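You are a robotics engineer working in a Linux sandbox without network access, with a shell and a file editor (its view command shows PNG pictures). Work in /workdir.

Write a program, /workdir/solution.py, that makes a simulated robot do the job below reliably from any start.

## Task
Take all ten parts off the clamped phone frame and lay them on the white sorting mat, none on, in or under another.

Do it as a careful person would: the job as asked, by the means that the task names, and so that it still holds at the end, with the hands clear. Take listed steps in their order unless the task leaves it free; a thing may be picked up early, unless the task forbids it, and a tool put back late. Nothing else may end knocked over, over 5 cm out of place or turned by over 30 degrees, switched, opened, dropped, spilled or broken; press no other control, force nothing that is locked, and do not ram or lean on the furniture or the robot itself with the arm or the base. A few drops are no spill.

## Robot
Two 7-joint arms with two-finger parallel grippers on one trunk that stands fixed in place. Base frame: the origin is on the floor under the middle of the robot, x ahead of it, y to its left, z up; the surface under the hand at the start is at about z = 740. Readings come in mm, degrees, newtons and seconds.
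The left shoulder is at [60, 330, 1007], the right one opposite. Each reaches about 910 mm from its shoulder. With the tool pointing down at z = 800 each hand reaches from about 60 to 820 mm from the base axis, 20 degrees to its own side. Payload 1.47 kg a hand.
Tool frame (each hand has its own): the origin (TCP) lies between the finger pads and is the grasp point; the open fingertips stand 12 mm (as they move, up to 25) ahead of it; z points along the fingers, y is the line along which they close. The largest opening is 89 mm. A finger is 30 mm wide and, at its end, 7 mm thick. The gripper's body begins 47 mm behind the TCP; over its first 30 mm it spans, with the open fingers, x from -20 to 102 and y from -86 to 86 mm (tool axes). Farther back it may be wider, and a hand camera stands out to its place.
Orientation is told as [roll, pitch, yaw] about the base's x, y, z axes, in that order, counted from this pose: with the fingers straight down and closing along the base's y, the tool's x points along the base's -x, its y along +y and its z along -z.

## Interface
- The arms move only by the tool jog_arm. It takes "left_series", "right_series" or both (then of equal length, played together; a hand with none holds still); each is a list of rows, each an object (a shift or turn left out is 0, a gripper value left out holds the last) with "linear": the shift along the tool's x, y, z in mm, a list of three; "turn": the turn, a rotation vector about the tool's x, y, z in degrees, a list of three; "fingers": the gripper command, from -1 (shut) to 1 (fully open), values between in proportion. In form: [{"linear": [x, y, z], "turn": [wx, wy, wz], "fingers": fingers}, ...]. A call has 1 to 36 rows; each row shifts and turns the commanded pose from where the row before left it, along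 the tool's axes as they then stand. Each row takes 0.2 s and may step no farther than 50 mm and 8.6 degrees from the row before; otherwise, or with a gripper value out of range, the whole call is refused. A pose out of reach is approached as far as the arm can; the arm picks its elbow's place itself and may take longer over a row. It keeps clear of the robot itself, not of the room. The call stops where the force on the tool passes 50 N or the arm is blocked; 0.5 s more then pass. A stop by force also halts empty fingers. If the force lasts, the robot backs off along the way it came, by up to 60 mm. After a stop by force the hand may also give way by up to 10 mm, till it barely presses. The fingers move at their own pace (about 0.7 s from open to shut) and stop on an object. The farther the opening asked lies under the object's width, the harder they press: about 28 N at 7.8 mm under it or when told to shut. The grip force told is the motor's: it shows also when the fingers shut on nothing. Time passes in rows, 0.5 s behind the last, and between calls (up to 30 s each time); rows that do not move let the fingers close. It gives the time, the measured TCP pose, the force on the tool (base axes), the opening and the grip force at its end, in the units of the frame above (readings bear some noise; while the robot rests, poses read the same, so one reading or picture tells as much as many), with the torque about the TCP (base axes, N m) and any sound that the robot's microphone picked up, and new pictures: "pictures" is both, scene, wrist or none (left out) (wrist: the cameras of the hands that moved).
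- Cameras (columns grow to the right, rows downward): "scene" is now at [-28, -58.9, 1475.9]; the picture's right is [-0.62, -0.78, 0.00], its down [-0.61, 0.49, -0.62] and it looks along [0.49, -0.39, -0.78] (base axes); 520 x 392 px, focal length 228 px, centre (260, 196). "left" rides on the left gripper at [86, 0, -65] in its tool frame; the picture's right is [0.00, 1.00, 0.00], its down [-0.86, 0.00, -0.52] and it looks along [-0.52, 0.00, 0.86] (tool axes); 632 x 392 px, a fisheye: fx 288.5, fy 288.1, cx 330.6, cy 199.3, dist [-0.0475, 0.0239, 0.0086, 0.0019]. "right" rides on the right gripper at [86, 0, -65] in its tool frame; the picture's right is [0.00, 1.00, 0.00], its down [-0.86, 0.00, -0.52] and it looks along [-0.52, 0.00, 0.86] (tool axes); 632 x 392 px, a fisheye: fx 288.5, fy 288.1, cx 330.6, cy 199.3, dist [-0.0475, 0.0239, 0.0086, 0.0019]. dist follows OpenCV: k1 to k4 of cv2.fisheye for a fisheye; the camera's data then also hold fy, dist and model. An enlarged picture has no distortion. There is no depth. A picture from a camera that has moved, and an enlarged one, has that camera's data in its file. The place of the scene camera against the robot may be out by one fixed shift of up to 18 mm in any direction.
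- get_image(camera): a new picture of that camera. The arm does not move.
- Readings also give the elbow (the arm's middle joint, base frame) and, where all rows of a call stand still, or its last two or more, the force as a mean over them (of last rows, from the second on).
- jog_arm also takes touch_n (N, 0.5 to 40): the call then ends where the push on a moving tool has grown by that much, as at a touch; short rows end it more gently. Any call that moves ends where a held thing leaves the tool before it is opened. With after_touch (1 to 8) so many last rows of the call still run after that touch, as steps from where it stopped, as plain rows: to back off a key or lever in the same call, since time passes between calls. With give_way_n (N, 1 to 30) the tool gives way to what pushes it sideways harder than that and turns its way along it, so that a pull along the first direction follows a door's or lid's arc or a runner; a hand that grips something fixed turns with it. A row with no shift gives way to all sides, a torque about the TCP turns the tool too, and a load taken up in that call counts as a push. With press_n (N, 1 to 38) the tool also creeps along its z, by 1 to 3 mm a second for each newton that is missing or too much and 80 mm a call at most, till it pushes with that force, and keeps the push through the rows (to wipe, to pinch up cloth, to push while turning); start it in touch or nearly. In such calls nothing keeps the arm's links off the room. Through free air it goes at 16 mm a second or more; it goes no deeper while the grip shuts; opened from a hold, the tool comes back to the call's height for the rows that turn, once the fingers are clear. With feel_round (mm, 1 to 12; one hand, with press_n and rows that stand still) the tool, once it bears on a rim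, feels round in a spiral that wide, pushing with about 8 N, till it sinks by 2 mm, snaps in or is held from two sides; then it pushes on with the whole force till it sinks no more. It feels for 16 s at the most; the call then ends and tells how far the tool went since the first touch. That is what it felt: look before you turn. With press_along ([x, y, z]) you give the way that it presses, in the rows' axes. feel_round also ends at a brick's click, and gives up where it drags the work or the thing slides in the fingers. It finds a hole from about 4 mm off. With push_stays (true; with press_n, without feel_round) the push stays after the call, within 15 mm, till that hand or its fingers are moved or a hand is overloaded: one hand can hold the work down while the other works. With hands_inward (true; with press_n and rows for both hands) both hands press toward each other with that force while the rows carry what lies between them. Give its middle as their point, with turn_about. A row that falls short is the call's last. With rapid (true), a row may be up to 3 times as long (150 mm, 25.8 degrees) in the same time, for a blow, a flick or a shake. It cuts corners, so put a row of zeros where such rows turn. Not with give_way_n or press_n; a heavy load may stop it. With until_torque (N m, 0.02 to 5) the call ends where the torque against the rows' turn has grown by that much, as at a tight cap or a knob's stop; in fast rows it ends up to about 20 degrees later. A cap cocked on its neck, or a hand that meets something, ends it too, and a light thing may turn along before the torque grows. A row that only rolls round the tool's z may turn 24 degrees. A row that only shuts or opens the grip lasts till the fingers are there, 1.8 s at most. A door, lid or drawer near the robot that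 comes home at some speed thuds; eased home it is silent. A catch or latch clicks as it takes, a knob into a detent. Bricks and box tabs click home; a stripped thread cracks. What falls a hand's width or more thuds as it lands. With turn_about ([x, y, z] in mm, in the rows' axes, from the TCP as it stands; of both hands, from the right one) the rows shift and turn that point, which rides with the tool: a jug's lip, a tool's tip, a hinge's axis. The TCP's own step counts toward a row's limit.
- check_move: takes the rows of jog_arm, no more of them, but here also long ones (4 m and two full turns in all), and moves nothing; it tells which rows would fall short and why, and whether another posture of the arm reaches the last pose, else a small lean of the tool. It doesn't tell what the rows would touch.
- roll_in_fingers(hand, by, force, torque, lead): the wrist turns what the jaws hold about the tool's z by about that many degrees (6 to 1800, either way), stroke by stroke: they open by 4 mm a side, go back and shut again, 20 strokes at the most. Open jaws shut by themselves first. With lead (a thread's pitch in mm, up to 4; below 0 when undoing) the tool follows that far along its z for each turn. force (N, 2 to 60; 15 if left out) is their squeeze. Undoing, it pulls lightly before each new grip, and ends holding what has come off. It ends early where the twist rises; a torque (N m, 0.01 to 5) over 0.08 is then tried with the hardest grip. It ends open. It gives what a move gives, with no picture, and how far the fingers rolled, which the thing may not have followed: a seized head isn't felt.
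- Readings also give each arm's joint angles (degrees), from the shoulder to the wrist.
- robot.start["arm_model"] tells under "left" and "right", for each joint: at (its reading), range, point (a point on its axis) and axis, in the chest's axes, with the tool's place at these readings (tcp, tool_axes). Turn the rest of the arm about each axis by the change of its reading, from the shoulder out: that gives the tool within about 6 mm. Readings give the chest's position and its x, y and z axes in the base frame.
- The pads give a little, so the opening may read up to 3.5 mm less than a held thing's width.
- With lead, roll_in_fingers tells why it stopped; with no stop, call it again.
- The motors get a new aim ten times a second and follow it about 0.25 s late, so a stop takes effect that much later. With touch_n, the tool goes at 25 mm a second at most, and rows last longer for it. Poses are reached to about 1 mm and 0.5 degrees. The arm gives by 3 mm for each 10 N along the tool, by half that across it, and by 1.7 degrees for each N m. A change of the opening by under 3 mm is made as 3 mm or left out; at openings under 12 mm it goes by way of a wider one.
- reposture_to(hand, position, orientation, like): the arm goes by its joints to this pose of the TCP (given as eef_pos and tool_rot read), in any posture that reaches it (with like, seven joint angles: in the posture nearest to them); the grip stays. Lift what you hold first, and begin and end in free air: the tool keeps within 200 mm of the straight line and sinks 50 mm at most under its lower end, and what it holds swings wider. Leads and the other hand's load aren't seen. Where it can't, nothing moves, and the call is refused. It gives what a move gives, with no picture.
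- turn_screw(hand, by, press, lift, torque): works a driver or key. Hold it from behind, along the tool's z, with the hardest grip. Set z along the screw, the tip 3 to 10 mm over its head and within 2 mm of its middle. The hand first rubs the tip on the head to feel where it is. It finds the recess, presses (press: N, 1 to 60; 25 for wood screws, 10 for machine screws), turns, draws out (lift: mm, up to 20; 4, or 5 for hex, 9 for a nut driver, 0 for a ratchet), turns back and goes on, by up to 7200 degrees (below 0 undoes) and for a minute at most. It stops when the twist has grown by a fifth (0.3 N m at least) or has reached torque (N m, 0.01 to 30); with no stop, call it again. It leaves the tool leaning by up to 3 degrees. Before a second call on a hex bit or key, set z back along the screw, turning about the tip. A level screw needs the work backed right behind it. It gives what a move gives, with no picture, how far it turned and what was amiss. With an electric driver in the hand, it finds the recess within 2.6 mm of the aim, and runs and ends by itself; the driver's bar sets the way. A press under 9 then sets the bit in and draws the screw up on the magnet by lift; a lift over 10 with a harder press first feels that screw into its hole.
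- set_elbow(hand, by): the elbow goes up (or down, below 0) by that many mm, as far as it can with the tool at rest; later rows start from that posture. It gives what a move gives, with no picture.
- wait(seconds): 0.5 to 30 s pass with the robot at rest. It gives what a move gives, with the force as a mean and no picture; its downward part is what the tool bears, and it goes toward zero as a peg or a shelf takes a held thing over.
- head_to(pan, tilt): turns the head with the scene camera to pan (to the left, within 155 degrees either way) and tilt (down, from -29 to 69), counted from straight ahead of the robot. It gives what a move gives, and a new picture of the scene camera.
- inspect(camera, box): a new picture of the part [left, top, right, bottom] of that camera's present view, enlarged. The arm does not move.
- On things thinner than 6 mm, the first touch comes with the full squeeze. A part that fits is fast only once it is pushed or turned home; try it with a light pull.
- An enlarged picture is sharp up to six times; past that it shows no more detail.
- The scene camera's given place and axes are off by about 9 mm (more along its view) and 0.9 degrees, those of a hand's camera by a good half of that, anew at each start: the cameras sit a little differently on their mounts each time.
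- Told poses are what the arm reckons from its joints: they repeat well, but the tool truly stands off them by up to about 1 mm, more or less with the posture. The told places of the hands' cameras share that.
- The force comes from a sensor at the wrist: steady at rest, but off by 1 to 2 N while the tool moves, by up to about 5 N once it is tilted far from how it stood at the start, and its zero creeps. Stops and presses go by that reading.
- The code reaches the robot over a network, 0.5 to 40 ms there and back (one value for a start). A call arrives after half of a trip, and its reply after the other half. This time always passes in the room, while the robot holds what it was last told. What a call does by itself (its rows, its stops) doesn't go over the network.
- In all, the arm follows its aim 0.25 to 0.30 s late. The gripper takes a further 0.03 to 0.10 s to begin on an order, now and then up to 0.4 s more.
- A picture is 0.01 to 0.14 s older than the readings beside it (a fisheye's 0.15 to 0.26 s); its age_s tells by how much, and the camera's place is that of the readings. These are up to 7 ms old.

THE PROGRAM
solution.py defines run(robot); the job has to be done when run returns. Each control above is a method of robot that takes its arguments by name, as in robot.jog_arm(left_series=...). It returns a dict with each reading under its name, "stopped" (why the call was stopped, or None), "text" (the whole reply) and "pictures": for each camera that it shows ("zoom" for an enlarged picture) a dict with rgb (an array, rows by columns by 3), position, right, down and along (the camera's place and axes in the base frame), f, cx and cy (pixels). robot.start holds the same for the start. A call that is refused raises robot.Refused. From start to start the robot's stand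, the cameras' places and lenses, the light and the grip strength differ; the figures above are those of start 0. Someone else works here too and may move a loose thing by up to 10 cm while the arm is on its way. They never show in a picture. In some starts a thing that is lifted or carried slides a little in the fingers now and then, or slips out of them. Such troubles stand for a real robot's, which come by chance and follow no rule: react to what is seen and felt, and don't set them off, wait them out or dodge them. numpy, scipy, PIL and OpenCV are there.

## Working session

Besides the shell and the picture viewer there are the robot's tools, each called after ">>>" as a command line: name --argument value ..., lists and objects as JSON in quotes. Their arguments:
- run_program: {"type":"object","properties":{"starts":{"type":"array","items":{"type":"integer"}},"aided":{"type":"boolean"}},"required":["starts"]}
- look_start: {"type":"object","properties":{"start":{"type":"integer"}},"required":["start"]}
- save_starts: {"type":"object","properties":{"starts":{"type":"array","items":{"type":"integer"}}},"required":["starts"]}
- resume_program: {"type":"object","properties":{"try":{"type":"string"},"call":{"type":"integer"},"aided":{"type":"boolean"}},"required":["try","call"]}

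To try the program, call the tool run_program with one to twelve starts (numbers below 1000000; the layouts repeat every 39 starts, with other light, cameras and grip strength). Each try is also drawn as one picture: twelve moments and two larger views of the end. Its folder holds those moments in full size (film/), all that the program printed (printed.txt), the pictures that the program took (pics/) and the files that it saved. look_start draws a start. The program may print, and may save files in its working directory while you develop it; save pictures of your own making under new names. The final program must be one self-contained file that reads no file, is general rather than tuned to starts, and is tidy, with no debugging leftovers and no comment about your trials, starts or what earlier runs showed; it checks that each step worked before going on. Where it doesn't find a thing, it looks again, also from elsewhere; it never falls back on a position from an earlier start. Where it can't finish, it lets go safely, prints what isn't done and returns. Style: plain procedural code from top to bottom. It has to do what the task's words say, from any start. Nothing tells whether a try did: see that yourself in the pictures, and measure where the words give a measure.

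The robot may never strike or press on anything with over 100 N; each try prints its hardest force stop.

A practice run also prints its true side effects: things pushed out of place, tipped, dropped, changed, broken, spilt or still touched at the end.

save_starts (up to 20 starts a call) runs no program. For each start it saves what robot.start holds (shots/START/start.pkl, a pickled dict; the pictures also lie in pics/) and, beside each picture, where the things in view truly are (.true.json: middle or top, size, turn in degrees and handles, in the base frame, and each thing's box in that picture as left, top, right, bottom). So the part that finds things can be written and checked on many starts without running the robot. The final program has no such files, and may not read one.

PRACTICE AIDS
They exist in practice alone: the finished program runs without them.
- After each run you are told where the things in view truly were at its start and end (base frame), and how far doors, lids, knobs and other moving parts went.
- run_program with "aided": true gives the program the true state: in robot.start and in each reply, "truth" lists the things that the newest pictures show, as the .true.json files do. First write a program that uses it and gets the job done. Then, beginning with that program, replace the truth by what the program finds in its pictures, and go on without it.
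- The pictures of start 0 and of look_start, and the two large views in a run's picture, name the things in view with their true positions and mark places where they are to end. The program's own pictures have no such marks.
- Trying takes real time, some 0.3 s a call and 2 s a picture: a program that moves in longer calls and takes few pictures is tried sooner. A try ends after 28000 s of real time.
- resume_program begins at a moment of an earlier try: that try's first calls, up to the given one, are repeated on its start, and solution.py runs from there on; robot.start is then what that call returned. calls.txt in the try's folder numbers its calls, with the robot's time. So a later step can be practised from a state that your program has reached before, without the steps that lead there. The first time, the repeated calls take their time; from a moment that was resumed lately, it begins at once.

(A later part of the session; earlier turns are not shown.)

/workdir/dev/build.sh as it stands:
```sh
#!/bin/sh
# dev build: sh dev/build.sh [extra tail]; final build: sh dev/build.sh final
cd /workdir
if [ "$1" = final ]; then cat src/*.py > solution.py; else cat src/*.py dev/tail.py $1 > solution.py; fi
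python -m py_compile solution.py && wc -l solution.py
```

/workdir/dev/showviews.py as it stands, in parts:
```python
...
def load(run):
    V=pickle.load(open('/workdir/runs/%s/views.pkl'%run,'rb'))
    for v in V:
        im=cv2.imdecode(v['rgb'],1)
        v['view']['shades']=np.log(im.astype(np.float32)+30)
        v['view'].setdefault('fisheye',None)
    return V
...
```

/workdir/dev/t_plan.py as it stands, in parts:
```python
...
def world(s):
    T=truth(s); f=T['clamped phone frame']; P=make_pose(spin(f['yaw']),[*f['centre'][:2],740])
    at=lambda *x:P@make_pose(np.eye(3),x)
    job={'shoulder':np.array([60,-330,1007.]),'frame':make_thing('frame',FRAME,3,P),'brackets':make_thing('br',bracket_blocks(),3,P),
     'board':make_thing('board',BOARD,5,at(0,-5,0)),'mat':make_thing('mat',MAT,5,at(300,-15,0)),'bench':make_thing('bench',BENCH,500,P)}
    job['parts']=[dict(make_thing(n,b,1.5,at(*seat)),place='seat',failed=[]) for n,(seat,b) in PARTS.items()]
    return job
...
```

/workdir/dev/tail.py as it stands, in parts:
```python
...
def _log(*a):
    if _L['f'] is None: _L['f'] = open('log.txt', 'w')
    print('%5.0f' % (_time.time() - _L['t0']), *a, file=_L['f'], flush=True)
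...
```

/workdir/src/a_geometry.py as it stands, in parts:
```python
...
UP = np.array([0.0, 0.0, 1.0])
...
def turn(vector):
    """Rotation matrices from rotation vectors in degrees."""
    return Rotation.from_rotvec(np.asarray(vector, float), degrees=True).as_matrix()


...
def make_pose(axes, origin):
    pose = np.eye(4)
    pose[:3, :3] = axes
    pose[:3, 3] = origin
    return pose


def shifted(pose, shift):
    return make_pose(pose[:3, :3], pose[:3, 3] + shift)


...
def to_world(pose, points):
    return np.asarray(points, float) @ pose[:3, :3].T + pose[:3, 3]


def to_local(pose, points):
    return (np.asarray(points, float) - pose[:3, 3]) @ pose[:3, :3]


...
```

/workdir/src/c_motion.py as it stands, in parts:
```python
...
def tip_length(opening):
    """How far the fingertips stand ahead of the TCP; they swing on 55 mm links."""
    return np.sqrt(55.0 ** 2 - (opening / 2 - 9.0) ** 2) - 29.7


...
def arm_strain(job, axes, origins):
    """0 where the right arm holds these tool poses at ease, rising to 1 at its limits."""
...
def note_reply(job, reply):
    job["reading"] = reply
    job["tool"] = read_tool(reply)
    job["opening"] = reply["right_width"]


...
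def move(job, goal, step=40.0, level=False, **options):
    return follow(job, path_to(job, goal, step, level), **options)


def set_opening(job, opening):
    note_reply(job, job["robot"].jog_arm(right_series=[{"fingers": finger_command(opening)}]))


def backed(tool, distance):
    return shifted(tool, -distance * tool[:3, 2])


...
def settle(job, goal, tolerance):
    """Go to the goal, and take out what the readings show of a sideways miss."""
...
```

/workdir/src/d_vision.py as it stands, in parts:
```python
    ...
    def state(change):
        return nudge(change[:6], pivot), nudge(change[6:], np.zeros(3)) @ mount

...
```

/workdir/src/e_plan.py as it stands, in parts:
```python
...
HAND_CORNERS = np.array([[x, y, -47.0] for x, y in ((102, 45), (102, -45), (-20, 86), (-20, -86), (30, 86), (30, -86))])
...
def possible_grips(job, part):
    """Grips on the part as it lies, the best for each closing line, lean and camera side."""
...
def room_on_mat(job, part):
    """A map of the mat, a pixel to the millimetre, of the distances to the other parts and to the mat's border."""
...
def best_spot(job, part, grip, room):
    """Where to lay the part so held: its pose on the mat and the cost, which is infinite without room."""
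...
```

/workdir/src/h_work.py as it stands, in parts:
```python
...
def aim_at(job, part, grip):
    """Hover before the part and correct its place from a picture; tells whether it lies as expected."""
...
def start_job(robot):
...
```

View /workdir/v/views.png

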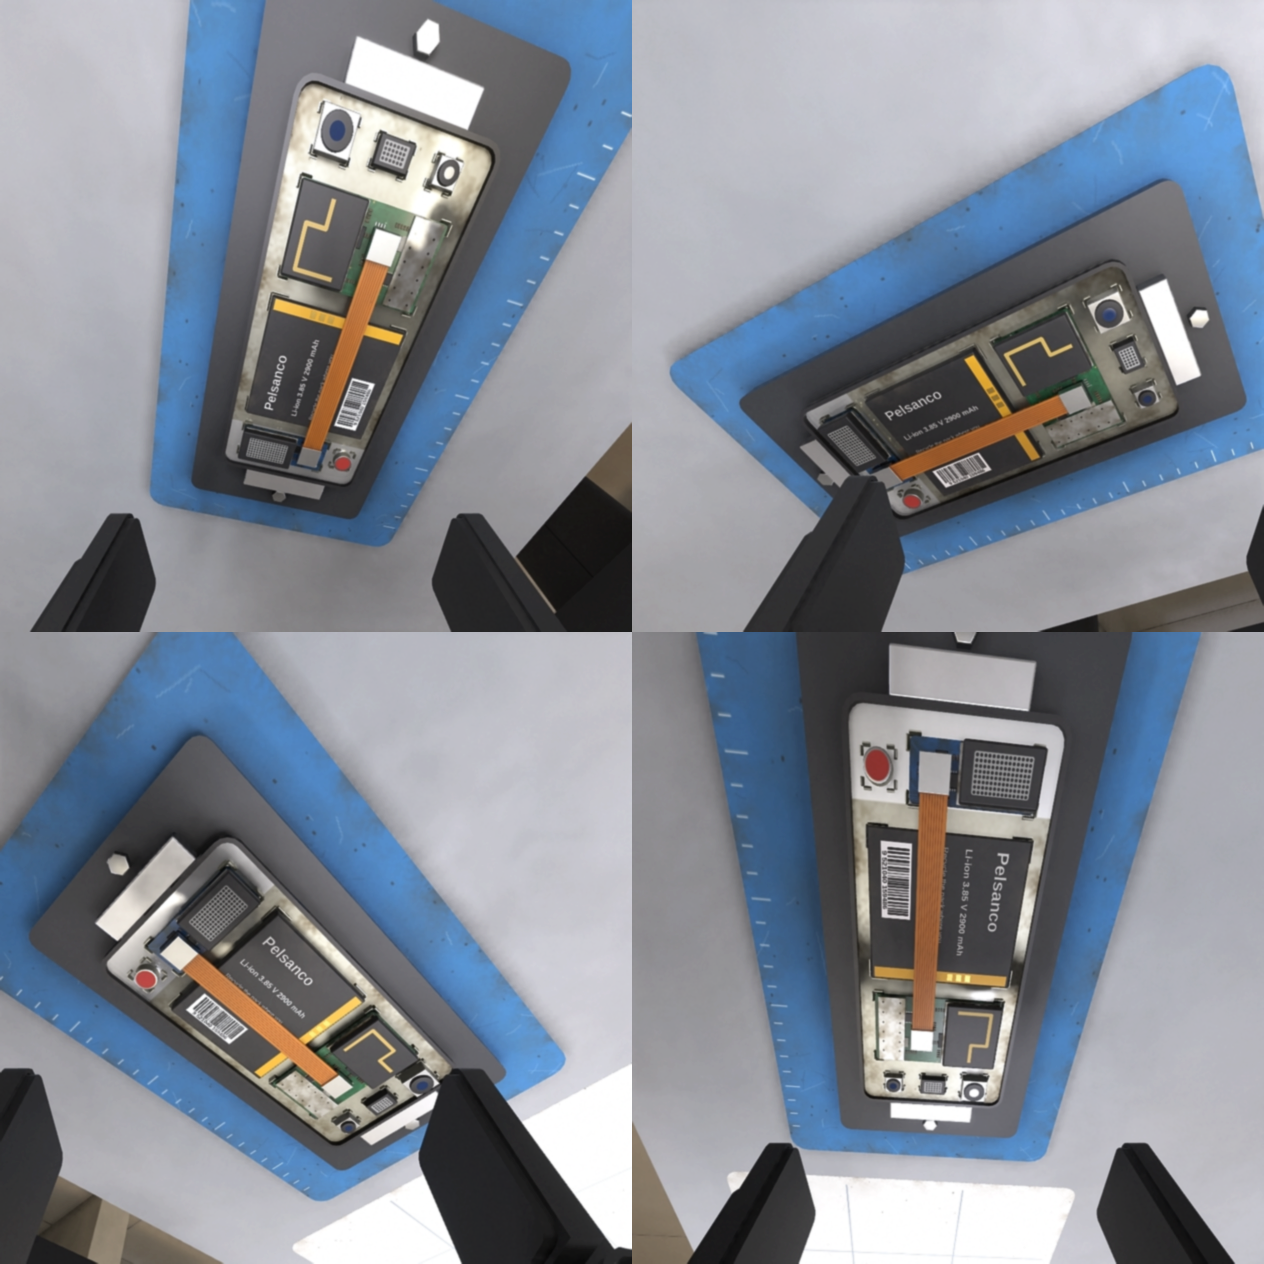

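```bash
cd /workdir && grep -h "PLAN\|False" runs/019_start0/log.txt | cut -c1-170; cat dev/t_plan.py; python dev/t_plan.py 0 8 5 2>&1 | cut -c1-170 | grep -i "charg\|start\|layout"
```

```text
   33 PLAN loudspeaker seat m6.6 ov4.0 slack3.0 bears1 w17.0 (0, 0, 0) y [1. 0. 0.] tcp [-62.   16.   51.9] spot [ 396.27 -109.61    0.  ]
   60 PLAN ribbon connector seat m5.5 ov3.0 slack3.0 bears1 w11.0 (0, 1, 0) y [0. 1. 0.] tcp [-61.5   -7.    50.99] spot [403.89  35.5    0.11]
  104 PLAN antenna cover seat m6.5 ov4.5 slack3.0 bears1 w26.0 (0, 1, 8) y [-0.  1.  0.] tcp [37.05 17.   52.36] spot [387.08 -64.31   0.  ]
  142 PLAN battery seat m4.2 ov2.6 slack3.0 bears1 w62.0 (0, 1, 0) y [-0.  1.  0.] tcp [-17.     0.    44.71] spot [340.96  56.75   0.  ]
  175 PLAN main board seat m3.8 ov4.3 slack1.2 bears1 w34.0 (0, 0, -15) y [ 1. -0.  0.] tcp [36.    3.75 49.36] spot [323.63 -87.76   0.49]
  217 PLAN vibration motor seat m3.5 ov3.9 slack1.2 bears1 w10.0 (0, 0, 15) y [ 1. -0.  0.] tcp [-62.   -19.55  49.83] spot [363.96 -21.59   0.09]
  254 PLAN large camera seat m6.1 ov3.6 slack3.0 bears1 w13.0 (0, 0, 0) y [ 1. -0.  0.] tcp [67.   22.   49.24] spot [323.66 -24.07   0.  ]
  285 PLAN small camera seat m4.0 ov3.1 slack1.2 bears0 w9.0 (0, 1, 8) y [ 0. -1. -0.] tcp [ 58.83 -21.    50.01] spot [ 274.78 -110.68    0.  ]
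  313 PLAN earpiece seat m5.8 ov3.4 slack3.0 bears1 w13.0 (0, 1, 0) y [-0.  1.  0.] tcp [60.5   0.   47.94] spot [276.97  81.55   0.  ]
  346 PLAN charging board seat m-0.8 ov2.7 slack3.0 bears1 w18.0 (0, 0, -40) y [-1.   -0.    0.04] tcp [-60.74   8.57  52.33] spot [267.83 -22.54   0.24]
exec(open('dev/env.py').read())
def world(s):
    T=truth(s); f=T['clamped phone frame']; P=make_pose(spin(f['yaw']),[*f['centre'][:2],740])
    at=lambda *x:P@make_pose(np.eye(3),x)
    job={'shoulder':np.array([60,-330,1007.]),'frame':make_thing('frame',FRAME,3,P),'brackets':make_thing('br',bracket_blocks(),3,P),
     'board':make_thing('board',BOARD,5,at(0,-5,0)),'mat':make_thing('mat',MAT,5,at(300,-15,0)),'bench':make_thing('bench',BENCH,500,P)}
    job['parts']=[dict(make_thing(n,b,1.5,at(*seat)),place='seat',failed=[]) for n,(seat,b) in PARTS.items()]
    return job
if __name__=='__main__':
  ims=[]
  for s in map(int,sys.argv[1:]):
    job=world(s); P=job['frame']['pose']; print('start',s)
    im=np.full((300,300,3),200,'u1'); cv2.rectangle(im,(15,20),(285,280),(255,255,255),-1)
    while True:
        todo=[p for p in job['parts'] if p['place']=='seat' and not any(lies_on(o,p) for o in job['parts'] if o is not p)]
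        if not todo: break
        t=time.time(); plans=[]
        for p in todo:
            g=plan_transfer(job,p)
            if g: plans.append((g['merit'],p,g))
            if g and g['merit']>1.5: break
        if not plans: print('STUCK',[p['name'] for p in todo]); break
        _,p,g=max(plans,key=lambda x:x[0])
        tool=p['pose']@g['hold']; A=P[:3,:3].T@tool[:3,:3]; pl=g['spot']@g['hold']
        print(' %-16s m%5.1f ov%.1f slack%.1f bears%d w%.1f'%(p['name'],g['merit'],g['overlap'],g['slack'],g['bears'],g['width']),g['kind'],'y',A[:,1],'tip',to_local(P,to_world(tool,[0,0,tip_length(g['width'])])).round(1),'st',arm_strain(job,tool[:3,:3],tool[:3,3]),arm_strain(job,pl[:3,:3],pl[:3,3]),'tilt %.0f'%np.degrees(np.arccos(min(1,g['spot'][2,2]))),'%.1fs'%(time.time()-t),[(q['name'][:5],round(m,1)) for m,q,_ in plans if q is not p])
        p['pose']=g['spot']; p['place']='mat'
        c=to_local(job['mat']['pose'],outline_of(p))[:,:2]*[1,-1]+150; cv2.fillConvexPoly(im,cv2.convexHull(c.astype('i4')),(60,60,60))
    ims.append(im)
  sheet(ims,5,'v/a.png')
start 0
 vibration motor  m  3.3 ov3.9 slack1.2 bears1 w10.0 (0, 0, 15) y [1. 0. 0.] tip [-62.  -13.   25.5] st [0.28] [0.06] tilt 0 5.0s [('charg', np.float64(-1.3))]
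 large camera     m  6.1 ov3.6 slack3.0 bears1 w13.0 (0, 0, 0) y [1. 0. 0.] tip [67. 22. 24.] st [0.] [0.] tilt 0 3.0s [('charg', np.float64(-1.4))]
 small camera     m  4.0 ov3.1 slack1.2 bears0 w9.0 (0, 1, 8) y [ 0. -1. -0.] tip [ 55.3 -21.   25.1] st [0.] [0.] tilt 0 3.2s [('charg', np.float64(-1.5))]
 earpiece         m  5.8 ov3.4 slack3.0 bears1 w13.0 (0, 1, 0) y [0. 1. 0.] tip [60.  -0.  22.7] st [0.] [0.] tilt 0 3.0s [('charg', np.float64(-1.5))]
 charging board   m -1.5 ov2.2 slack1.2 bears1 w18.0 (0, 0, 0) y [ 1.    0.   -0.08] tip [-62.    6.5  22.9] st [0.] [0.] tilt 0 1.6s []
start 8
 vibration motor  m  3.4 ov3.9 slack1.2 bears1 w10.0 (0, 0, 15) y [1. 0. 0.] tip [-62.  -13.   25.5] st [0.09] [0.] tilt 0 5.4s [('charg', np.float64(-1.3))]
 large camera     m  6.1 ov3.6 slack3.0 bears1 w13.0 (0, 0, 0) y [1. 0. 0.] tip [67. 22. 24.] st [0.] [0.] tilt 0 3.1s [('charg', np.float64(-1.4))]
 small camera     m  4.0 ov3.1 slack1.2 bears0 w9.0 (0, 1, 8) y [0. 1. 0.] tip [ 55.3 -21.   25.1] st [0.] [0.] tilt 0 3.3s [('charg', np.float64(-1.4))]
 earpiece         m  5.8 ov3.4 slack3.0 bears1 w13.0 (0, 1, 0) y [0. 1. 0.] tip [60.5 -0.  22.7] st [0.] [0.] tilt 0 3.2s [('charg', np.float64(-1.4))]
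 charging board   m -1.5 ov2.2 slack1.2 bears1 w18.0 (0, 0, 0) y [ 1.    0.   -0.08] tip [-62.    6.5  22.9] st [0.] [0.] tilt 0 1.6s []
start 5
 vibration motor  m  3.3 ov3.9 slack1.2 bears1 w10.0 (0, 0, 15) y [1. 0. 0.] tip [-62.  -13.   25.5] st [0.29] [0.] tilt 0 5.3s [('charg', np.float64(-1.3))]
 large camera     m  6.1 ov3.6 slack3.0 bears1 w13.0 (0, 0, 0) y [1. 0. 0.] tip [67. 22. 24.] st [0.] [0.] tilt 0 3.2s [('charg', np.float64(-1.4))]
 small camera     m  4.0 ov3.1 slack1.2 bears0 w9.0 (0, 1, 8) y [0. 1. 0.] tip [ 55.3 -21.   25.1] st [0.] [0.] tilt 0 3.6s [('charg', np.float64(-1.5))]
 earpiece         m  5.8 ov3.4 slack3.0 bears1 w13.0 (0, 1, 0) y [0. 1. 0.] tip [60.5 -0.  22.7] st [0.] [0.] tilt 0 3.5s [('charg', np.float64(-1.5))]
 charging board   m -1.5 ov2.2 slack1.2 bears1 w18.0 (0, 0, 0) y [ 1.    0.   -0.08] tip [-62.    6.5  22.9] st [0.] [0.] tilt 0 1.7s []
```

```bash
cd /workdir && cat > dev/t_cb.py <<'EOF'
__name__='x'
exec(open('dev/t_plan.py').read())
for s in map(int,sys.argv[1:]):
    job=world(s); P=job['frame']['pose']
    for p in job['parts']:
        if p['name']!='charging board': p['place']='lost'
    p=job['parts'][5]; room=room_on_mat(job,p)
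    print('start',s)
    for g in possible_grips(job,p)[:7]:
        tool=p['pose']@g['hold']; A=P[:3,:3].T@tool[:3,:3]
        print('  m%5.1f ov%.2f slack%.1f bears%d'%(g['merit'],g['overlap'],g['slack'],g['bears']),g['kind'],'y',A[:,1],'st',arm_strain(job,tool[:3,:3],tool[:3,3]),'low %.0f'%(to_world(tool,HAND_CORNERS)[:,2].min()-740),'spot cost %.1f'%best_spot(job,p,g,room)[1])
EOF
python dev/t_cb.py 0 8 5 1 9 4; awk '$1>=346' runs/019_start0/log.txt | cut -c1-200 | head -24
```

```text
start 0
  m -1.9 ov2.21 slack1.2 bears1 (0, 0, 0) y [ 1.    0.   -0.08] st [0.] low 88 spot cost -0.8
  m -2.7 ov2.33 slack1.2 bears1 (0, 0, -22) y [ 1.    0.   -0.08] st [0.] low 54 spot cost -0.8
  m -2.8 ov2.14 slack3.0 bears1 (0, 0, -15) y [ 1.    0.   -0.04] st [0.] low 69 spot cost -1.2
  m -3.1 ov2.23 slack1.2 bears1 (0, 0, -8) y [ 1.    0.   -0.08] st [0.] low 79 spot cost -0.8
  m -3.3 ov2.14 slack3.0 bears1 (0, 0, 15) y [ 1.    0.   -0.04] st [0.3] low 88 spot cost -1.2
  m -3.4 ov2.20 slack1.2 bears1 (0, 0, 8) y [ 1.    0.   -0.08] st [0.] low 87 spot cost -0.8
  m -4.4 ov2.20 slack3.0 bears1 (0, 0, 22) y [ 1.    0.   -0.04] st [0.8] low 85 spot cost -1.2
start 8
  m -1.9 ov2.21 slack1.2 bears1 (0, 0, 0) y [ 1.    0.   -0.08] st [0.] low 88 spot cost -0.8
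  m -2.7 ov2.33 slack1.2 bears1 (0, 0, -22) y [ 1.    0.   -0.08] st [0.] low 54 spot cost -0.8
  m -2.8 ov2.14 slack3.0 bears1 (0, 0, -15) y [ 1.    0.   -0.04] st [0.] low 69 spot cost -1.2
  m -3.1 ov2.23 slack1.2 bears1 (0, 0, -8) y [ 1.    0.   -0.08] st [0.] low 79 spot cost -0.8
  m -3.1 ov2.14 slack3.0 bears1 (0, 0, 15) y [ 1.    0.   -0.04] st [0.04] low 88 spot cost -1.2
  m -3.4 ov2.20 slack1.2 bears1 (0, 0, 8) y [ 1.    0.   -0.08] st [0.] low 87 spot cost -0.8
  m -3.7 ov2.20 slack3.0 bears1 (0, 0, 22) y [ 1.    0.   -0.04] st [0.54] low 85 spot cost -1.2
start 5
  m -1.9 ov2.21 slack1.2 bears1 (0, 0, 0) y [ 1.    0.   -0.08] st [0.] low 88 spot cost -0.8
  m -2.7 ov2.33 slack1.2 bears1 (0, 0, -22) y [ 1.    0.   -0.08] st [0.] low 54 spot cost -0.8
  m -2.8 ov2.14 slack3.0 bears1 (0, 0, -15) y [ 1.    0.   -0.04] st [0.] low 69 spot cost -1.2
  m -3.1 ov2.23 slack1.2 bears1 (0, 0, -8) y [ 1.    0.   -0.08] st [0.] low 79 spot cost -0.8
  m -3.3 ov2.14 slack3.0 bears1 (0, 0, 15) y [ 1.    0.   -0.04] st [0.24] low 88 spot cost -1.2
  m -3.4 ov2.20 slack1.2 bears1 (0, 0, 8) y [ 1.    0.   -0.08] st [0.] low 87 spot cost -0.8
  m -4.3 ov2.20 slack3.0 bears1 (0, 0, 22) y [ 1.    0.   -0.04] st [0.77] low 85 spot cost -1.2
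start 1
  m -1.9 ov2.21 slack1.2 bears1 (0, 0, 0) y [ 1.    0.   -0.08] st [0.] low 88 spot cost -0.6
  m -2.9 ov2.14 slack3.0 bears1 (0, 0, -15) y [ 1.   -0.   -0.04] st [0.25] low 69 spot cost -0.7
  m -3.0 ov2.47 slack1.2 bears1 (0, 0, 30) y [ 1.    0.   -0.08] st [0.45] low 76 spot cost -0.8
  m -3.1 ov2.23 slack1.2 bears1 (0, 0, -8) y [ 1.   -0.   -0.08] st [0.] low 79 spot cost -0.5
  m -3.1 ov2.20 slack3.0 bears1 (0, 0, 22) y [ 1.   -0.   -0.04] st [0.] low 85 spot cost -1.1
  m -3.1 ov2.14 slack3.0 bears1 (0, 0, 15) y [ 1.   -0.   -0.04] st [0.] low 88 spot cost -1.1
  m -3.4 ov2.20 slack1.2 bears1 (0, 0, 8) y [ 1.   -0.   -0.08] st [0.] low 87 spot cost -0.7
start 9
  m -2.6 ov2.38 slack3.0 bears1 (0, 0, 30) y [ 1.   -0.   -0.04] st [0.1] low 80 spot cost -1.2
  m -3.1 ov2.20 slack3.0 bears1 (0, 0, 22) y [ 1.   -0.   -0.04] st [0.] low 85 spot cost -1.1
  m -3.1 ov2.14 slack3.0 bears1 (0, 0, 15) y [ 1.   -0.   -0.04] st [0.] low 88 spot cost -1.1
  m -3.9 ov2.20 slack1.2 bears1 (0, 0, 8) y [ 1.   -0.   -0.08] st [0.52] low 87 spot cost -0.7
start 4
  m -1.6 ov2.48 slack3.0 bears1 (0, 0, 40) y [ 1.   -0.   -0.04] st [0.84] low 72 spot cost -1.1
  m -2.6 ov2.38 slack3.0 bears1 (0, 0, 30) y [ 1.   -0.   -0.04] st [0.04] low 80 spot cost -1.0
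  m -3.1 ov2.20 slack3.0 bears1 (0, 0, 22) y [ 1.   -0.   -0.04] st [0.] low 85 spot cost -0.9
  m -3.1 ov2.14 slack3.0 bears1 (0, 0, 15) y [ 1.   -0.   -0.04] st [0.] low 88 spot cost -0.8
  m -4.4 ov2.20 slack1.2 bears1 (0, 0, 8) y [ 1.   -0.   -0.08] st [0.7] low 87 spot cost -0.4
  346 PLAN charging board seat m-0.8 ov2.7 slack3.0 bears1 w18.0 (0, 0, -40) y [-1.   -0.    0.04] tcp [-60.74   8.57  52.33] spot [267.83 -22.54   0.24]
  349    jog t287 n5 {} tcp [283.11  80.67  80.6 ] miss [ 0.41 -0.1   0.6 ] low 55.2 w20.0 F [0.4, -0.6, 0.0] q [ 19  23 -45 122  23  44  49] 
  355    jog t297 n40 {'opening': np.float64(24.035211253311857), 'rest': 2} tcp [-59.48  31.02  80.5 ] miss [-0.93  0.02 -0.12] low 50.8 w24.0 F [0.2, 0.5, 0.5] q [   7   34    8   98    6   87 -169]
  356    view 16
  356    fit frame 2 d [-0.79  0.43  0.  ] [0.   0.   0.07] mount [ 1.49  0.17 -0.91] [0.07 0.17 0.53] s0.40
  356   aim_at charging board True
  357    jog t299 n4 {'touch_n': 6} tcp [-60.99  11.49  57.  ] miss [-0.75 -0.46 -0.25] low 27.2 w24.0 F [0.3, 0.5, 0.5] q [   7   33    9  104    7   83 -169] 
  358    jog t300 n1 {} tcp [-60.18  12.29  56.7 ] miss [-0.35  0.13 -0.08] low 26.9 w24.0 F [0.4, 0.4, 0.6] q [   7   33    9  103    7   83 -169] 
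  360    jog t302 n8 {'touch_n': 1.5} tcp [-60.52   8.09  52.9 ] miss [-1.   -0.1   1.66] low 23.1 w24.0 F [-0.2, 0.4, 0.8] q [   7   33    9  104    7   82 -169] stopped in row 8 (right hand): the fo
  361    open 0 -> 17.2 F [0.4, -0.8, 0.6] tcp [-60.22   8.19  53.  ]
  361   take_hold charging board True
  364    jog t304 n5 {} tcp [-60.32   8.69  60.7 ] miss [0.58 0.22 0.24] low 31.0 w17.2 F [0.3, 0.5, 0.3] q [   6   32    9  104    7   83 -169] 
  366    jog t305 n2 {} tcp [-60.22   8.69  71.9 ] miss [0.77 0.33 0.01] low 42.2 w17.2 F [0.2, 0.6, 0.2] q [   6   31    9  104    7   84 -169] 
  385    jog t316 n39 {} tcp [267.33 -20.74  72.1 ] miss [ 0.21 -0.43 -0.68] low 42.5 w17.2 F [0.0, -0.4, -0.3] q [ -94   68   92  145 -100  106  139] 
  387    jog t317 n4 {} tcp [267.24 -19.94  44.  ] miss [ 0.13  0.36 -0.43] low 14.3 w17.2 F [-0.1, -0.3, 0.3] q [ -92   68   87  145 -103  104  140] 
  390    jog t319 n5 {'touch_n': 2.5} tcp [266.94 -20.04  33.6 ] miss [-0.02  0.24  0.21] low 3.9 w17.2 F [-0.1, -0.4, 0.0] q [ -91   69   85  144 -104  103  141] 
  393    jog t320 n6 {'touch_n': 2} tcp [266.74 -20.24  30.  ] miss [-1.4  -0.07  2.17] low 0.3 w17.2 F [0.0, -0.1, 0.4] q [ -91   69   84  144 -105  103  141] stopped in row 6 (right hand): the force
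  393   carry charging board True
  394    open 25.0 -> 25.3 F [-0.1, -0.3, 0.3] tcp [266.64 -20.34  30.  ]
  395    jog t323 n6 {} tcp [224.35 -18.36  80.5 ] miss [-0.06 -0.64  0.57] low 50.9 w25.3 F [0.2, -0.2, 0.0] q [-87  68  94 145 -95 109 144] 
  398    jog t327 n16 {'opening': 88.9, 'rest': 2} tcp [ -0.2   -0.45 198.8 ] miss [ 0.4   0.29 -1.2 ] low 186.3 w88.9 F [0.2, -0.3, 0.0] q [-69  85 118 131 -67 107  55] 
```

```bash
cd /workdir && cat > dev/mkstate.py <<'EOF'
"""python dev/mkstate.py RUN VIEW -> dev/state.py: a _restore(robot) that rebuilds the job as it was at that view"""
import sys,pickle,numpy as np
V=pickle.load(open('/workdir/runs/%s/views.pkl'%sys.argv[1],'rb')); j=V[int(sys.argv[2])]['job']
S={'things':{k:j[k]['pose'].tolist() for k in ('frame','board','mat','bench','brackets')},'parts':[(p['pose'].tolist(),p['place']) for p in j['parts']],
   'mount':j['mount'].tolist(),'shoulder':j['shoulder'].tolist(),'camera_on_tool':j['camera_on_tool'].tolist(),'lookouts':[np.array(x).tolist() for x in j.get('lookouts',[])]}
open('/workdir/dev/state.py','w').write('''

_S = %r
def _restore(robot):
    r = robot.get_image(camera='right'); r2 = robot.wait(seconds=0.5)
    robot.start = dict(r2, pictures=r['pictures'], arm_model={'right': {'point': [np.array(_S['shoulder']) - r2['chest position']]}})
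    job = start_job(robot)
    for k, v in _S['things'].items(): job[k]['pose'] = np.array(v)
    for p, (pose, place) in zip(job['parts'], _S['parts']): p.update(pose=np.array(pose), place=place)
    job.update(mount=np.array(_S['mount']), camera_on_tool=np.array(_S['camera_on_tool']), calibrated=True, lookouts=[np.array(x) for x in _S['lookouts']])
    return job
''' % S)
print([(p['name'][:6],p['place']) for p in j['parts']])
EOF
python dev/mkstate.py 022_start0 54; grep -n "inspect" runs/022_start0/calls.txt | sed -n 52,56p
cat > dev/x_cb.py <<'EOF'

def _run(robot):
    job = _restore(robot); part = job['parts'][5]; P = job['frame']['pose']
    for rep in range(2):
        for lean, roll, pre in ((0, 0, 0), (0, 0, 1), (0, 2.5, 0), (0, 2.5, 1), (0, 4.5, 0), (0, 4.5, 1), (0, 3.5, 1), (0, 0, 2), (0, 2.5, 2)):
            P = job['frame']['pose']
            y = P[:3, :3] @ [np.cos(np.radians(roll)), 0, -np.sin(np.radians(roll))]
            x = P[:3, 1]; axes = np.column_stack([x, y, np.cross(x, y)]) @ turn([0, lean, 0])
            tipz = 24 - 15 * np.tan(np.radians(roll))
            tool = make_pose(axes, to_world(P, [-62, 7, tipz]) - tip_length(18) * axes[:, 2])
            grip = dict(hold=np.linalg.inv(part['pose']) @ tool, width=18, slack=3)
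            aim_at(job, part, grip); tool = part['pose'] @ grip['hold']
            set_opening(job, 24); settle(job, backed(tool, 5), 0.45)
            for _ in range(3):
                short = to_local(job["tool"], tool[:3, 3])[2]
                touched = move(job, backed(job["command"], -short - 1.5), 1.0, touch_n=1.5)
                if touched and to_local(job["tool"], tool[:3, 3])[2] < 0.8: break
            f0 = job['reading']['right_force'][2]; s0 = to_local(job["tool"], tool[:3, 3])
            if pre: move(job, backed(job['command'], -pre))
            f1 = job['reading']['right_force'][2]; s1 = to_local(job["tool"], tool[:3, 3])
            set_opening(job, 0); w = job['opening']; f2 = job['reading']['right_force']; s2 = to_local(job["tool"], tool[:3, 3])
            here = job['tool']; w2 = 0
            if w > 10:
                move(job, shifted(here, 4 * UP), 2); note_reply(job, robot.wait(seconds=1)); w2 = job['opening']
                move(job, shifted(here, 0.3 * UP), 2, touch_n=2)
            else: move(job, shifted(here, 5 * UP), 2)
            set_opening(job, 24)
            _log('RES', lean, roll, pre, 'touch', f0, s0, 'pre', f1, s1, 'shut', w, f2, s2, 'lifted', w2)
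EOF
cat dev/state.py dev/x_cb.py > dev/_x.py; sh dev/build.sh dev/_x.py
```

```text
[('loudsp', 'mat'), ('ribbon', 'mat'), ('antenn', 'mat'), ('batter', 'mat'), ('main b', 'seat'), ('chargi', 'seat'), ('vibrat', 'lost'), ('large ', 'seat'), ('small ', 'seat'), ('earpie', 'seat')]
251:251 380.6 s inspect
254:254 384.1 s inspect
257:257 391.1 s inspect
267:267 408.0 s inspect
278:278 422.0 s inspect
1021 solution.py
```

>>> resume_program --try "runs/022_start0" --call 257

```text
start 0: the program ran to its end; ended at 619 s after 206 calls; force stops 0; side effects: none; picture: runs/023_start0/film.png
truly, at the start (base frame, mm): white sorting mat top [414.0, -550.0, 740.0], turned 90.0 degrees; blue charging board middle [436.0, -188.0, 764.0], turned -90.0 degrees; vibration motor middle [402.0, -188.0, 764.0], turned -90.0 degrees; green main board middle [429.0, -286.0, 764.0], turned -90.0 degrees; earpiece middle [429.0, -317.0, 764.0], turned -90.0 degrees; small camera module middle [408.0, -317.0, 765.0], turned -90.0 degrees; large camera module middle [451.0, -317.0, 765.0], turned -90.0 degrees; black pouch battery middle [429.0, -233.0, 764.0], turned -90.0 degrees; orange ribbon connector middle [422.0, -239.0, 768.0], turned -90.0 degrees; loudspeaker module middle [445.0, -188.0, 768.0], turned -90.0 degrees; antenna cover middle [446.0, -286.0, 768.0], turned -90.0 degrees; clamped phone frame middle [429.0, -250.0, 755.0], turned -90.0 degrees; blue work board middle [424.0, -250.0, 743.0], turned -90.0 degrees
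truly, at the end (base frame, mm): white sorting mat top [414.0, -550.0, 740.0], turned 90.0 degrees; blue charging board middle [436.0, -194.0, 765.0], turned -85.0 degrees; vibration motor middle [345.0, -650.0, 745.0], turned 71.0 degrees; green main board middle [429.0, -281.0, 764.0], turned -90.0 degrees; earpiece middle [429.0, -312.0, 764.0], turned -90.0 degrees; small camera module middle [408.0, -312.0, 765.0], turned -90.0 degrees; large camera module middle [451.0, -312.0, 765.0], turned -90.0 degrees; black pouch battery middle [436.0, -307.0, 771.0], turned -131.0 degrees; orange ribbon connector middle [461.0, -653.0, 742.0], turned 180.0 degrees; loudspeaker module middle [318.0, -645.0, 742.0], turned 180.0 degrees; antenna cover middle [434.0, -361.0, 754.0], turned -87.0 degrees; clamped phone frame middle [429.0, -245.0, 755.0], turned -90.0 degrees; blue work board middle [424.0, -250.0, 743.0], turned -90.0 degrees
 229s
```

```bash
cd /workdir && grep -h "RES\|fit frame" runs/023_start0/log.txt | cut -c1-200
```

```text
    4    fit frame 6 d [-0.34  0.25  0.  ] [ 0.    0.   -0.15] mount [ 2.05 -1.85 -1.37] [-0.57 -0.09  0.5 ] s0.37
   12 RES 0 0 0 touch 0.3 [-0.36  0.05  0.4 ] pre 0.3 [-0.36  0.05  0.4 ] shut 0.0 [0.1, -1.8, 3.3] [-0.05 -0.34  1.3 ] lifted 0
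   15    fit frame 6 d [0.05 0.09 0.  ] [0.   0.   0.01] mount [ 2.05 -1.85 -1.37] [-0.57 -0.09  0.5 ] s0.37
   24 RES 0 0 1 touch 0.3 [-0.31  0.46  0.4 ] pre 2.7 [-0.41  0.46  0.3 ] shut 0.0 [-0.5, -1.0, 5.4] [-0.62  0.46  1.2 ] lifted 0
   28    fit frame 6 d [-0.33 -0.05  0.  ] [ 0.    0.   -0.02] mount [ 2.05 -1.85 -1.37] [-0.57 -0.09  0.5 ] s0.40
   36 RES 0 2.5 0 touch 0.1 [0.18 0.04 0.38] pre 0.1 [0.18 0.04 0.38] shut 0.0 [0.4, -1.6, 3.2] [-0.22  0.2   2.07] lifted 0
   39    fit frame 6 d [ 0.14 -0.21  0.  ] [0.   0.   0.04] mount [ 2.05 -1.85 -1.37] [-0.57 -0.09  0.5 ] s0.40
   48 RES 0 2.5 1 touch 0.4 [-0.72 -0.06  0.48] pre 2.5 [-0.92  0.03  0.38] shut 0.0 [-0.9, -1.8, 6.8] [-1.22 -0.01  1.78] lifted 0
   51    fit frame 6 d [0.36 0.33 0.  ] [ 0.    0.   -0.03] mount [ 2.05 -1.85 -1.37] [-0.57 -0.09  0.5 ] s0.40
   59 RES 0 4.5 0 touch 0.1 [-0.43  0.61  0.41] pre 0.1 [-0.43  0.61  0.41] shut 0.0 [-0.3, -2.0, 5.2] [-1.03  0.35  2.33] lifted 0
   62    fit frame 6 d [-0.04  0.32  0.  ] [ 0.    0.   -0.02] mount [ 2.05 -1.85 -1.37] [-0.57 -0.09  0.5 ] s0.41
   74 RES 0 4.5 1 touch 0.6 [ 0.06 -0.2   0.48] pre 2.1 [-0.14  0.19  0.35] shut 17.6 [0.0, -0.9, 3.2] [ 0.46 -0.11  0.37] lifted 0.0
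   77    fit frame 6 d [-0.35 -0.04  0.  ] [ 0.    0.   -0.01] mount [ 2.05 -1.85 -1.37] [-0.57 -0.09  0.5 ] s0.41
   85 RES 0 3.5 1 touch 0.2 [-0.18 -0.12  0.27] pre 2.3 [-0.28 -0.13  0.17] shut 0.0 [-1.1, -1.2, 7.2] [-0.39  0.28  2.05] lifted 0
   88    fit frame 6 d [0.28 0.03 0.  ] [ 0.    0.   -0.04] mount [ 2.05 -1.85 -1.37] [-0.57 -0.09  0.5 ] s0.37
   96 RES 0 0 2 touch 0.5 [0.23 0.49 0.4 ] pre 4.5 [0.03 0.69 0.3 ] shut 0.0 [-0.5, -1.5, 6.6] [-0.97  0.78  1.3 ] lifted 0
   99    fit frame 6 d [-0.08  0.05  0.  ] [0.   0.   0.03] mount [ 2.05 -1.85 -1.37] [-0.57 -0.09  0.5 ] s0.40
  107 RES 0 2.5 2 touch 0.5 [-0.57  0.06  0.37] pre 3.9 [-0.87  0.44  0.16] shut 0.0 [-0.9, -1.9, 8.4] [-1.26 -0.29  1.89] lifted 0
  110    fit frame 6 d [0.11 0.08 0.  ] [ 0.    0.   -0.03] mount [ 2.05 -1.85 -1.37] [-0.57 -0.09  0.5 ] s0.37
  117 RES 0 0 0 touch 0.3 [ 0.07 -0.24  0.5 ] pre 0.3 [ 0.07 -0.24  0.5 ] shut 0.0 [-0.1, -0.7, 2.4] [-0.13 -0.04  1.3 ] lifted 0
  120    fit frame 6 d [0.09 0.05 0.  ] [ 0.    0.   -0.01] mount [ 2.05 -1.85 -1.37] [-0.57 -0.09  0.5 ] s0.37
  130 RES 0 0 1 touch 0.2 [-0.33 -0.39  0.3 ] pre 2.5 [-0.53 -0.29  0.2 ] shut 0.0 [-0.5, -0.8, 5.1] [-1.03 -0.09  1.4 ] lifted 0
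  133    fit frame 6 d [-0.12  0.29  0.  ] [ 0.    0.   -0.04] mount [ 2.05 -1.85 -1.37] [-0.57 -0.09  0.5 ] s0.41
  141 RES 0 2.5 0 touch 0.3 [-0.2  -0.36  0.3 ] pre 0.3 [-0.2  -0.36  0.3 ] shut 0.0 [-0.3, -0.9, 4.6] [-0.8  -0.29  1.89] lifted 0
  144    fit frame 6 d [ 0.08 -0.23  0.  ] [0.   0.   0.04] mount [ 2.05 -1.85 -1.37] [-0.57 -0.09  0.5 ] s0.40
  153 RES 0 2.5 1 touch 0.3 [-0.46  0.27  0.17] pre 2.6 [-0.46  0.27  0.17] shut 0.0 [-0.1, -2.4, 6.5] [-1.07 -0.27  1.79] lifted 0
  157    fit frame 6 d [-0.04  0.05  0.  ] [0.   0.   0.01] mount [ 2.05 -1.85 -1.37] [-0.57 -0.09  0.5 ] s0.41
  165 RES 0 4.5 0 touch 0.4 [0.09 0.01 0.26] pre 0.4 [0.09 0.01 0.26] shut 0.0 [0.0, -2.6, 7.8] [-1.95 -0.09  4.26] lifted 0
  168    fit frame 6 d [ 0.37 -0.07  0.  ] [0.   0.   0.17] mount [ 2.05 -1.85 -1.37] [-0.57 -0.09  0.5 ] s0.24
  180 RES 0 4.5 1 touch 0.1 [ 0.27 -0.33  4.2 ] pre 2.2 [ 0.27 -0.35  4.  ] shut 0.0 [0.1, 0.5, 1.6] [ 0.37 -0.18  3.58] lifted 0
  184    fit frame 6 d [ 0.03 -0.65  0.  ] [0. 0. 0.] mount [ 2.05 -1.85 -1.37] [-0.57 -0.09  0.5 ] s0.25
  196 RES 0 3.5 1 touch 0.4 [-0.3  -0.04  3.57] pre 2.4 [-0.5  -0.05  3.47] shut 0.0 [0.0, 0.4, 2.4] [-0.4   0.34  3.15] lifted 0
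  200    fit frame 6 d [ 0.2  -0.29  0.  ] [ 0.    0.   -0.02] mount [ 2.05 -1.85 -1.37] [-0.57 -0.09  0.5 ] s0.24
  214 RES 0 0 2 touch 0.2 [0.3 0.1 1.8] pre 4.0 [0.3 0.2 1.5] shut 0.0 [0.7, 1.5, 3.7] [-0.92  1.99  1.6 ] lifted 0
  217    fit frame 6 d [-0.25 -0.    0.  ] [ 0.    0.   -0.01] mount [ 2.05 -1.85 -1.37] [-0.57 -0.09  0.5 ] s0.25
  229 RES 0 2.5 2 touch 0.3 [-0.22  0.03  2.88] pre 4.0 [-0.32  0.12  2.68] shut 0.0 [-0.1, -0.3, 4.8] [-0.84  0.9   2.34] lifted 0
```

```bash
cd /workdir && grep -h "PLAN charg\|take_hold charg\|carry charg" runs/021_start9/log.txt runs/021_start4/log.txt runs/020*/log.txt | cut -c1-150; python - <<'EOF'
import pickle
s=pickle.load(open('/workdir/shots/0/start.pkl','rb'))
print(s['arm_model']['right']['range'])
EOF
cat > dev/x_cb.py <<'EOF'

def _run(robot):
    job = _restore(robot); part = job['parts'][5]; P = job['frame']['pose']
    for rep in range(2):
        for lean, roll, pre in ((-40, 2.5, 0), (-40, 2.5, 1), (-40, 4.5, 0), (-40, 0, 0), (-30, 2.5, 0), (-30, 4.5, 0), (-30, 2.5, 1), (-22, 4.5, 0), (-22, 2.5, 0), (-15, 2.5, 0)):
            P = job['frame']['pose']
            y = P[:3, :3] @ [1, 0, 0]; x = P[:3, 1]
            axes = np.column_stack([x, y, np.cross(x, y)]) @ turn([0, 0, 0])
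            for s in (1, -1):
                a = axes @ turn([s * roll, 0, 0])
                if a[2, 1] <= 0: break
            axes = a @ turn([0, lean, 0])
            corner = to_world(P, [-62, 7 + 1, 24 - 15 * np.tan(np.radians(roll))])
            side = 15 if axes[2, 0] < 0 else -15
            tool = make_pose(axes, corner - tip_length(18) * axes[:, 2] - side * axes[:, 0])
            grip = dict(hold=np.linalg.inv(part['pose']) @ tool, width=18, slack=3)
            _log('hand low', to_world(tool, HAND_CORNERS)[:, 2].min() - 740, 'strain', arm_strain(job, tool[:3, :3], tool[:3, 3]), 'z', P[:3, :3].T @ axes[:, 2])
            aim_at(job, part, grip); tool = part['pose'] @ grip['hold']
            set_opening(job, 24); settle(job, backed(tool, 5), 0.45)
            for _ in range(3):
                short = to_local(job["tool"], tool[:3, 3])[2]
                touched = move(job, backed(job["command"], -short - 1.5), 1.0, touch_n=1.5)
                if touched and to_local(job["tool"], tool[:3, 3])[2] < 0.8: break
            f0 = job['reading']['right_force'][2]; s0 = to_local(job["tool"], tool[:3, 3])
            if pre: move(job, backed(job['command'], -pre))
            f1 = job['reading']['right_force'][2]; s1 = to_local(job["tool"], tool[:3, 3])
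            set_opening(job, 0); w = job['opening']; f2 = job['reading']['right_force']; s2 = to_local(job["tool"], tool[:3, 3])
            here = job['tool']; w2 = 0
            if w > 10:
                move(job, shifted(here, 4 * UP), 2); note_reply(job, robot.wait(seconds=1)); w2 = job['opening']
                move(job, shifted(here, 0.3 * UP), 2, touch_n=2)
            else: move(job, shifted(here, 5 * UP), 2)
            set_opening(job, 24)
            _log('RES', lean, roll, pre, 'touch', f0, s0, 'pre', f1, 'shut', w, f2, s2, 'lifted', w2)
EOF
cat dev/state.py dev/x_cb.py > dev/_x.py; sh dev/build.sh dev/_x.py
```

```text
  626 PLAN charging board seat m-1.8 ov2.4 slack3.0 bears1 w18.0 (0, 0, 30) y [ 1.    0.   -0.04] tcp [-60.72   7.48  52.72] spot [290.61  -8.44   0.2
  640   take_hold charging board True
  662   carry charging board True
  311 PLAN charging board seat m-1.5 ov2.5 slack3.0 bears1 w18.0 (0, 0, 40) y [ 1.   -0.   -0.04] tcp [-60.74   2.6   52.33] spot [378.72 -50.12   0.2
  323   take_hold charging board True
  345   carry charging board True
[[-175.0, 175.0], [-116.0, 118.0], [-175.0, 175.0], [-3.0, 181.0], [-175.0, 175.0], [-95.0, 178.0], [-175.0, 175.0]]
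1027 solution.py
```

>>> resume_program --try "runs/022_start0" --call 257

```text
start 0: the program ran to its end; ended at 687 s after 261 calls; force stops 0; side effects: clamped frame is still touched; picture: runs/024_start0/film.png
truly, at the start (base frame, mm): white sorting mat top [414.0, -550.0, 740.0], turned 90.0 degrees; blue charging board middle [436.0, -188.0, 764.0], turned -90.0 degrees; vibration motor middle [402.0, -188.0, 764.0], turned -90.0 degrees; green main board middle [429.0, -286.0, 764.0], turned -90.0 degrees; earpiece middle [429.0, -317.0, 764.0], turned -90.0 degrees; small camera module middle [408.0, -317.0, 765.0], turned -90.0 degrees; large camera module middle [451.0, -317.0, 765.0], turned -90.0 degrees; black pouch battery middle [429.0, -233.0, 764.0], turned -90.0 degrees; orange ribbon connector middle [422.0, -239.0, 768.0], turned -90.0 degrees; loudspeaker module middle [445.0, -188.0, 768.0], turned -90.0 degrees; antenna cover middle [446.0, -286.0, 768.0], turned -90.0 degrees; clamped phone frame middle [429.0, -250.0, 755.0], turned -90.0 degrees; blue work board middle [424.0, -250.0, 743.0], turned -90.0 degrees
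truly, at the end (base frame, mm): white sorting mat top [414.0, -550.0, 740.0], turned 90.0 degrees; blue charging board middle [434.0, -187.0, 766.0], turned -93.0 degrees; green main board middle [428.0, -286.0, 764.0], turned -90.0 degrees; black pouch battery middle [435.0, -310.0, 771.0], turned -131.0 degrees; orange ribbon connector middle [461.0, -653.0, 742.0], turned 180.0 degrees; loudspeaker module middle [318.0, -645.0, 742.0], turned 180.0 degrees; antenna cover middle [434.0, -363.0, 755.0], turned -86.0 degrees; clamped phone frame middle [428.0, -250.0, 755.0], turned -90.0 degrees; blue work board middle [424.0, -250.0, 743.0], turned -90.0 degrees
 445s
```

```bash
cd /workdir && grep -h "RES\|hand low" runs/024_start0/log.txt | cut -c1-200
```

```text
    2 hand low 20.845216208985903 strain [0.] z [-0.03 -0.64 -0.77]
   26 RES -40 2.5 0 touch 0.8 [ 0.6  -0.06  0.23] pre 0.8 shut 17.2 [0.3, 0.9, 0.5] [0.6  0.04 0.23] lifted 17.2
   26 hand low 20.845216208985903 strain [0.] z [-0.03 -0.64 -0.77]
   51 RES -40 2.5 1 touch 1.2 [0.19 0.26 0.42] pre 3.4 shut 18.0 [1.5, 0.4, 2.3] [-0.15  0.14  0.33] lifted 18.0
   51 hand low 18.752963244913076 strain [0.] z [-0.06 -0.64 -0.76]
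   73 RES -40 4.5 0 touch 0.9 [-0.25  0.12  0.65] pre 0.9 shut 18.0 [0.4, 0.2, 0.6] [-0.24  0.02  0.65] lifted 18.0
   73 hand low 23.462491194773406 strain [0.] z [-0.   -0.64 -0.77]
   94 RES -40 0 0 touch 0.8 [ 0.1  -0.12  0.41] pre 0.8 shut 17.6 [0.4, 0.6, 0.5] [ 0.09 -0.02  0.55] lifted 17.6
   94 hand low 40.47765817164998 strain [0.] z [-0.04 -0.5  -0.87]
  114 RES -30 2.5 0 touch 0.8 [-0.49  0.41  0.69] pre 0.8 shut 18.0 [0.4, 0.2, 0.6] [-0.66  0.31  0.79] lifted 18.0
  114 hand low 38.34353082042014 strain [0.] z [-0.07 -0.5  -0.86]
  136 RES -30 4.5 0 touch 0.8 [ 0.11 -0.5   0.75] pre 0.8 shut 18.0 [0.3, 0.5, 0.2] [ 0.03 -0.6   0.81] lifted 18.0
  136 hand low 40.47765817164998 strain [0.] z [-0.04 -0.5  -0.87]
  158 RES -30 2.5 1 touch 1.4 [-0.42  0.15  0.54] pre 2.7 shut 18.0 [0.2, 0.3, 1.5] [-0.47 -0.26  0.25] lifted 18.0
  158 hand low 53.62725288262686 strain [0.] z [-0.07 -0.37 -0.92]
  178 RES -22 4.5 0 touch 0.3 [0.05 0.17 0.28] pre 0.3 shut 18.0 [0.2, 0.1, 0.6] [0.09 0.18 0.38] lifted 18.0
  178 hand low 55.79404883788618 strain [0.] z [-0.04 -0.37 -0.93]
  195 RES -22 2.5 0 touch 0.6 [-0.34 -0.    0.57] pre 0.6 shut 18.0 [0.3, 0.1, 0.3] [-0.43 -0.1   0.61] lifted 18.0
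  195 hand low 68.65635636712295 strain [0.] z [-0.04 -0.26 -0.97]
  217 RES -15 2.5 0 touch 0.5 [0.07 0.1  0.14] pre 0.5 shut 17.6 [0.1, -0.1, 0.5] [0.09 0.21 0.24] lifted 17.6
  217 hand low 20.845216208985903 strain [0.] z [-0.03 -0.64 -0.77]
  240 RES -40 2.5 0 touch 1.1 [0.13 0.62 0.46] pre 1.1 shut 18.0 [0.4, 0.4, 0.7] [-0.03  0.32  0.74] lifted 18.0
  240 hand low 20.845216208985903 strain [0.] z [-0.03 -0.64 -0.77]
  265 RES -40 2.5 1 touch 0.8 [ 0.25 -0.16  0.27] pre 3.2 shut 18.0 [0.2, 0.8, 3.1] [-0.34 -0.17  0.51] lifted 18.0
  265 hand low 18.752963244913076 strain [0.] z [-0.06 -0.64 -0.76]
  288 RES -40 4.5 0 touch 0.8 [ 0.11 -0.05  0.5 ] pre 0.8 shut 18.0 [0.6, 0.5, 0.7] [ 0.04 -0.05  0.56] lifted 18.0
  288 hand low 23.462491194773406 strain [0.] z [-0.   -0.64 -0.77]
  310 RES -40 0 0 touch 0.7 [ 0.25 -0.31  0.68] pre 0.7 shut 17.6 [0.4, 0.6, 0.5] [ 0.25 -0.31  0.68] lifted 17.6
  310 hand low 40.47765817164998 strain [0.] z [-0.04 -0.5  -0.87]
  332 RES -30 2.5 0 touch 0.7 [ 0.26 -0.67  0.43] pre 0.7 shut 18.0 [0.4, 0.3, 0.7] [ 0.23 -0.66  0.57] lifted 18.0
  332 hand low 38.34353082042014 strain [0.] z [-0.07 -0.5  -0.86]
  355 RES -30 4.5 0 touch 0.8 [-0.04 -0.11  0.22] pre 0.8 shut 18.0 [0.4, 0.5, 0.6] [-0.07 -0.1   0.35] lifted 18.0
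  355 hand low 40.47765817164998 strain [0.] z [-0.04 -0.5  -0.87]
  380 RES -30 2.5 1 touch 0.7 [ 0.64  0.32 -0.07] pre 3.1 shut 18.0 [0.7, -0.5, 2.4] [ 0.19  0.1  -0.26] lifted 18.0
  380 hand low 53.627252882626976 strain [0.] z [-0.07 -0.37 -0.92]
  402 RES -22 4.5 0 touch 0.4 [0.01 0.46 0.49] pre 0.4 shut 18.0 [0.1, -0.9, 0.4] [0.12 0.17 0.47] lifted 18.0
  402 hand low 55.79404883788618 strain [0.] z [-0.04 -0.37 -0.93]
  425 RES -22 2.5 0 touch 0.8 [-0.07 -0.31  0.38] pre 0.8 shut 18.0 [0.4, 0.0, 0.5] [-0.17 -0.31  0.41] lifted 18.0
  425 hand low 68.65635636712295 strain [0.] z [-0.04 -0.26 -0.97]
  445 RES -15 2.5 0 touch 0.7 [0.19 0.42 0.31] pre 0.7 shut 18.0 [0.6, -0.8, 0.4] [0.1  0.02 0.35] lifted 18.0
```

```bash
cd /workdir && python - <<'EOF'
s=open('dev/x_cb.py').read()
s=s.replace("((-40, 2.5, 0), (-40, 2.5, 1), (-40, 4.5, 0), (-40, 0, 0), (-30, 2.5, 0), (-30, 4.5, 0), (-30, 2.5, 1), (-22, 4.5, 0), (-22, 2.5, 0), (-15, 2.5, 0))",
"((-30, 2.5, 0), (-30, 4.5, 0), (-40, 0, 0), (-30, 0, 0), (-22, 4.5, 0), (-22, 2.5, 0), (-15, 4.5, 0), (-15, 2.5, 0), (-22, 0, 0), (-8, 4.5, 0))")
s=s.replace("move(job, shifted(here, 4 * UP), 2); note_reply(job, robot.wait(seconds=1)); w2 = job['opening']\n                move(job, shifted(here, 0.3 * UP), 2, touch_n=2)",
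"move(job, shifted(job['command'], 0.6 * UP), 2); note_reply(job, robot.wait(seconds=1)); w2 = job['opening']")
s=s.replace("_log('hand low'","0 and _log('hand low'")
open('dev/x_cb.py','w').write(s)
EOF
cat dev/state.py dev/x_cb.py > dev/_x.py; sh dev/build.sh dev/_x.py
```

```text
1026 solution.py
```

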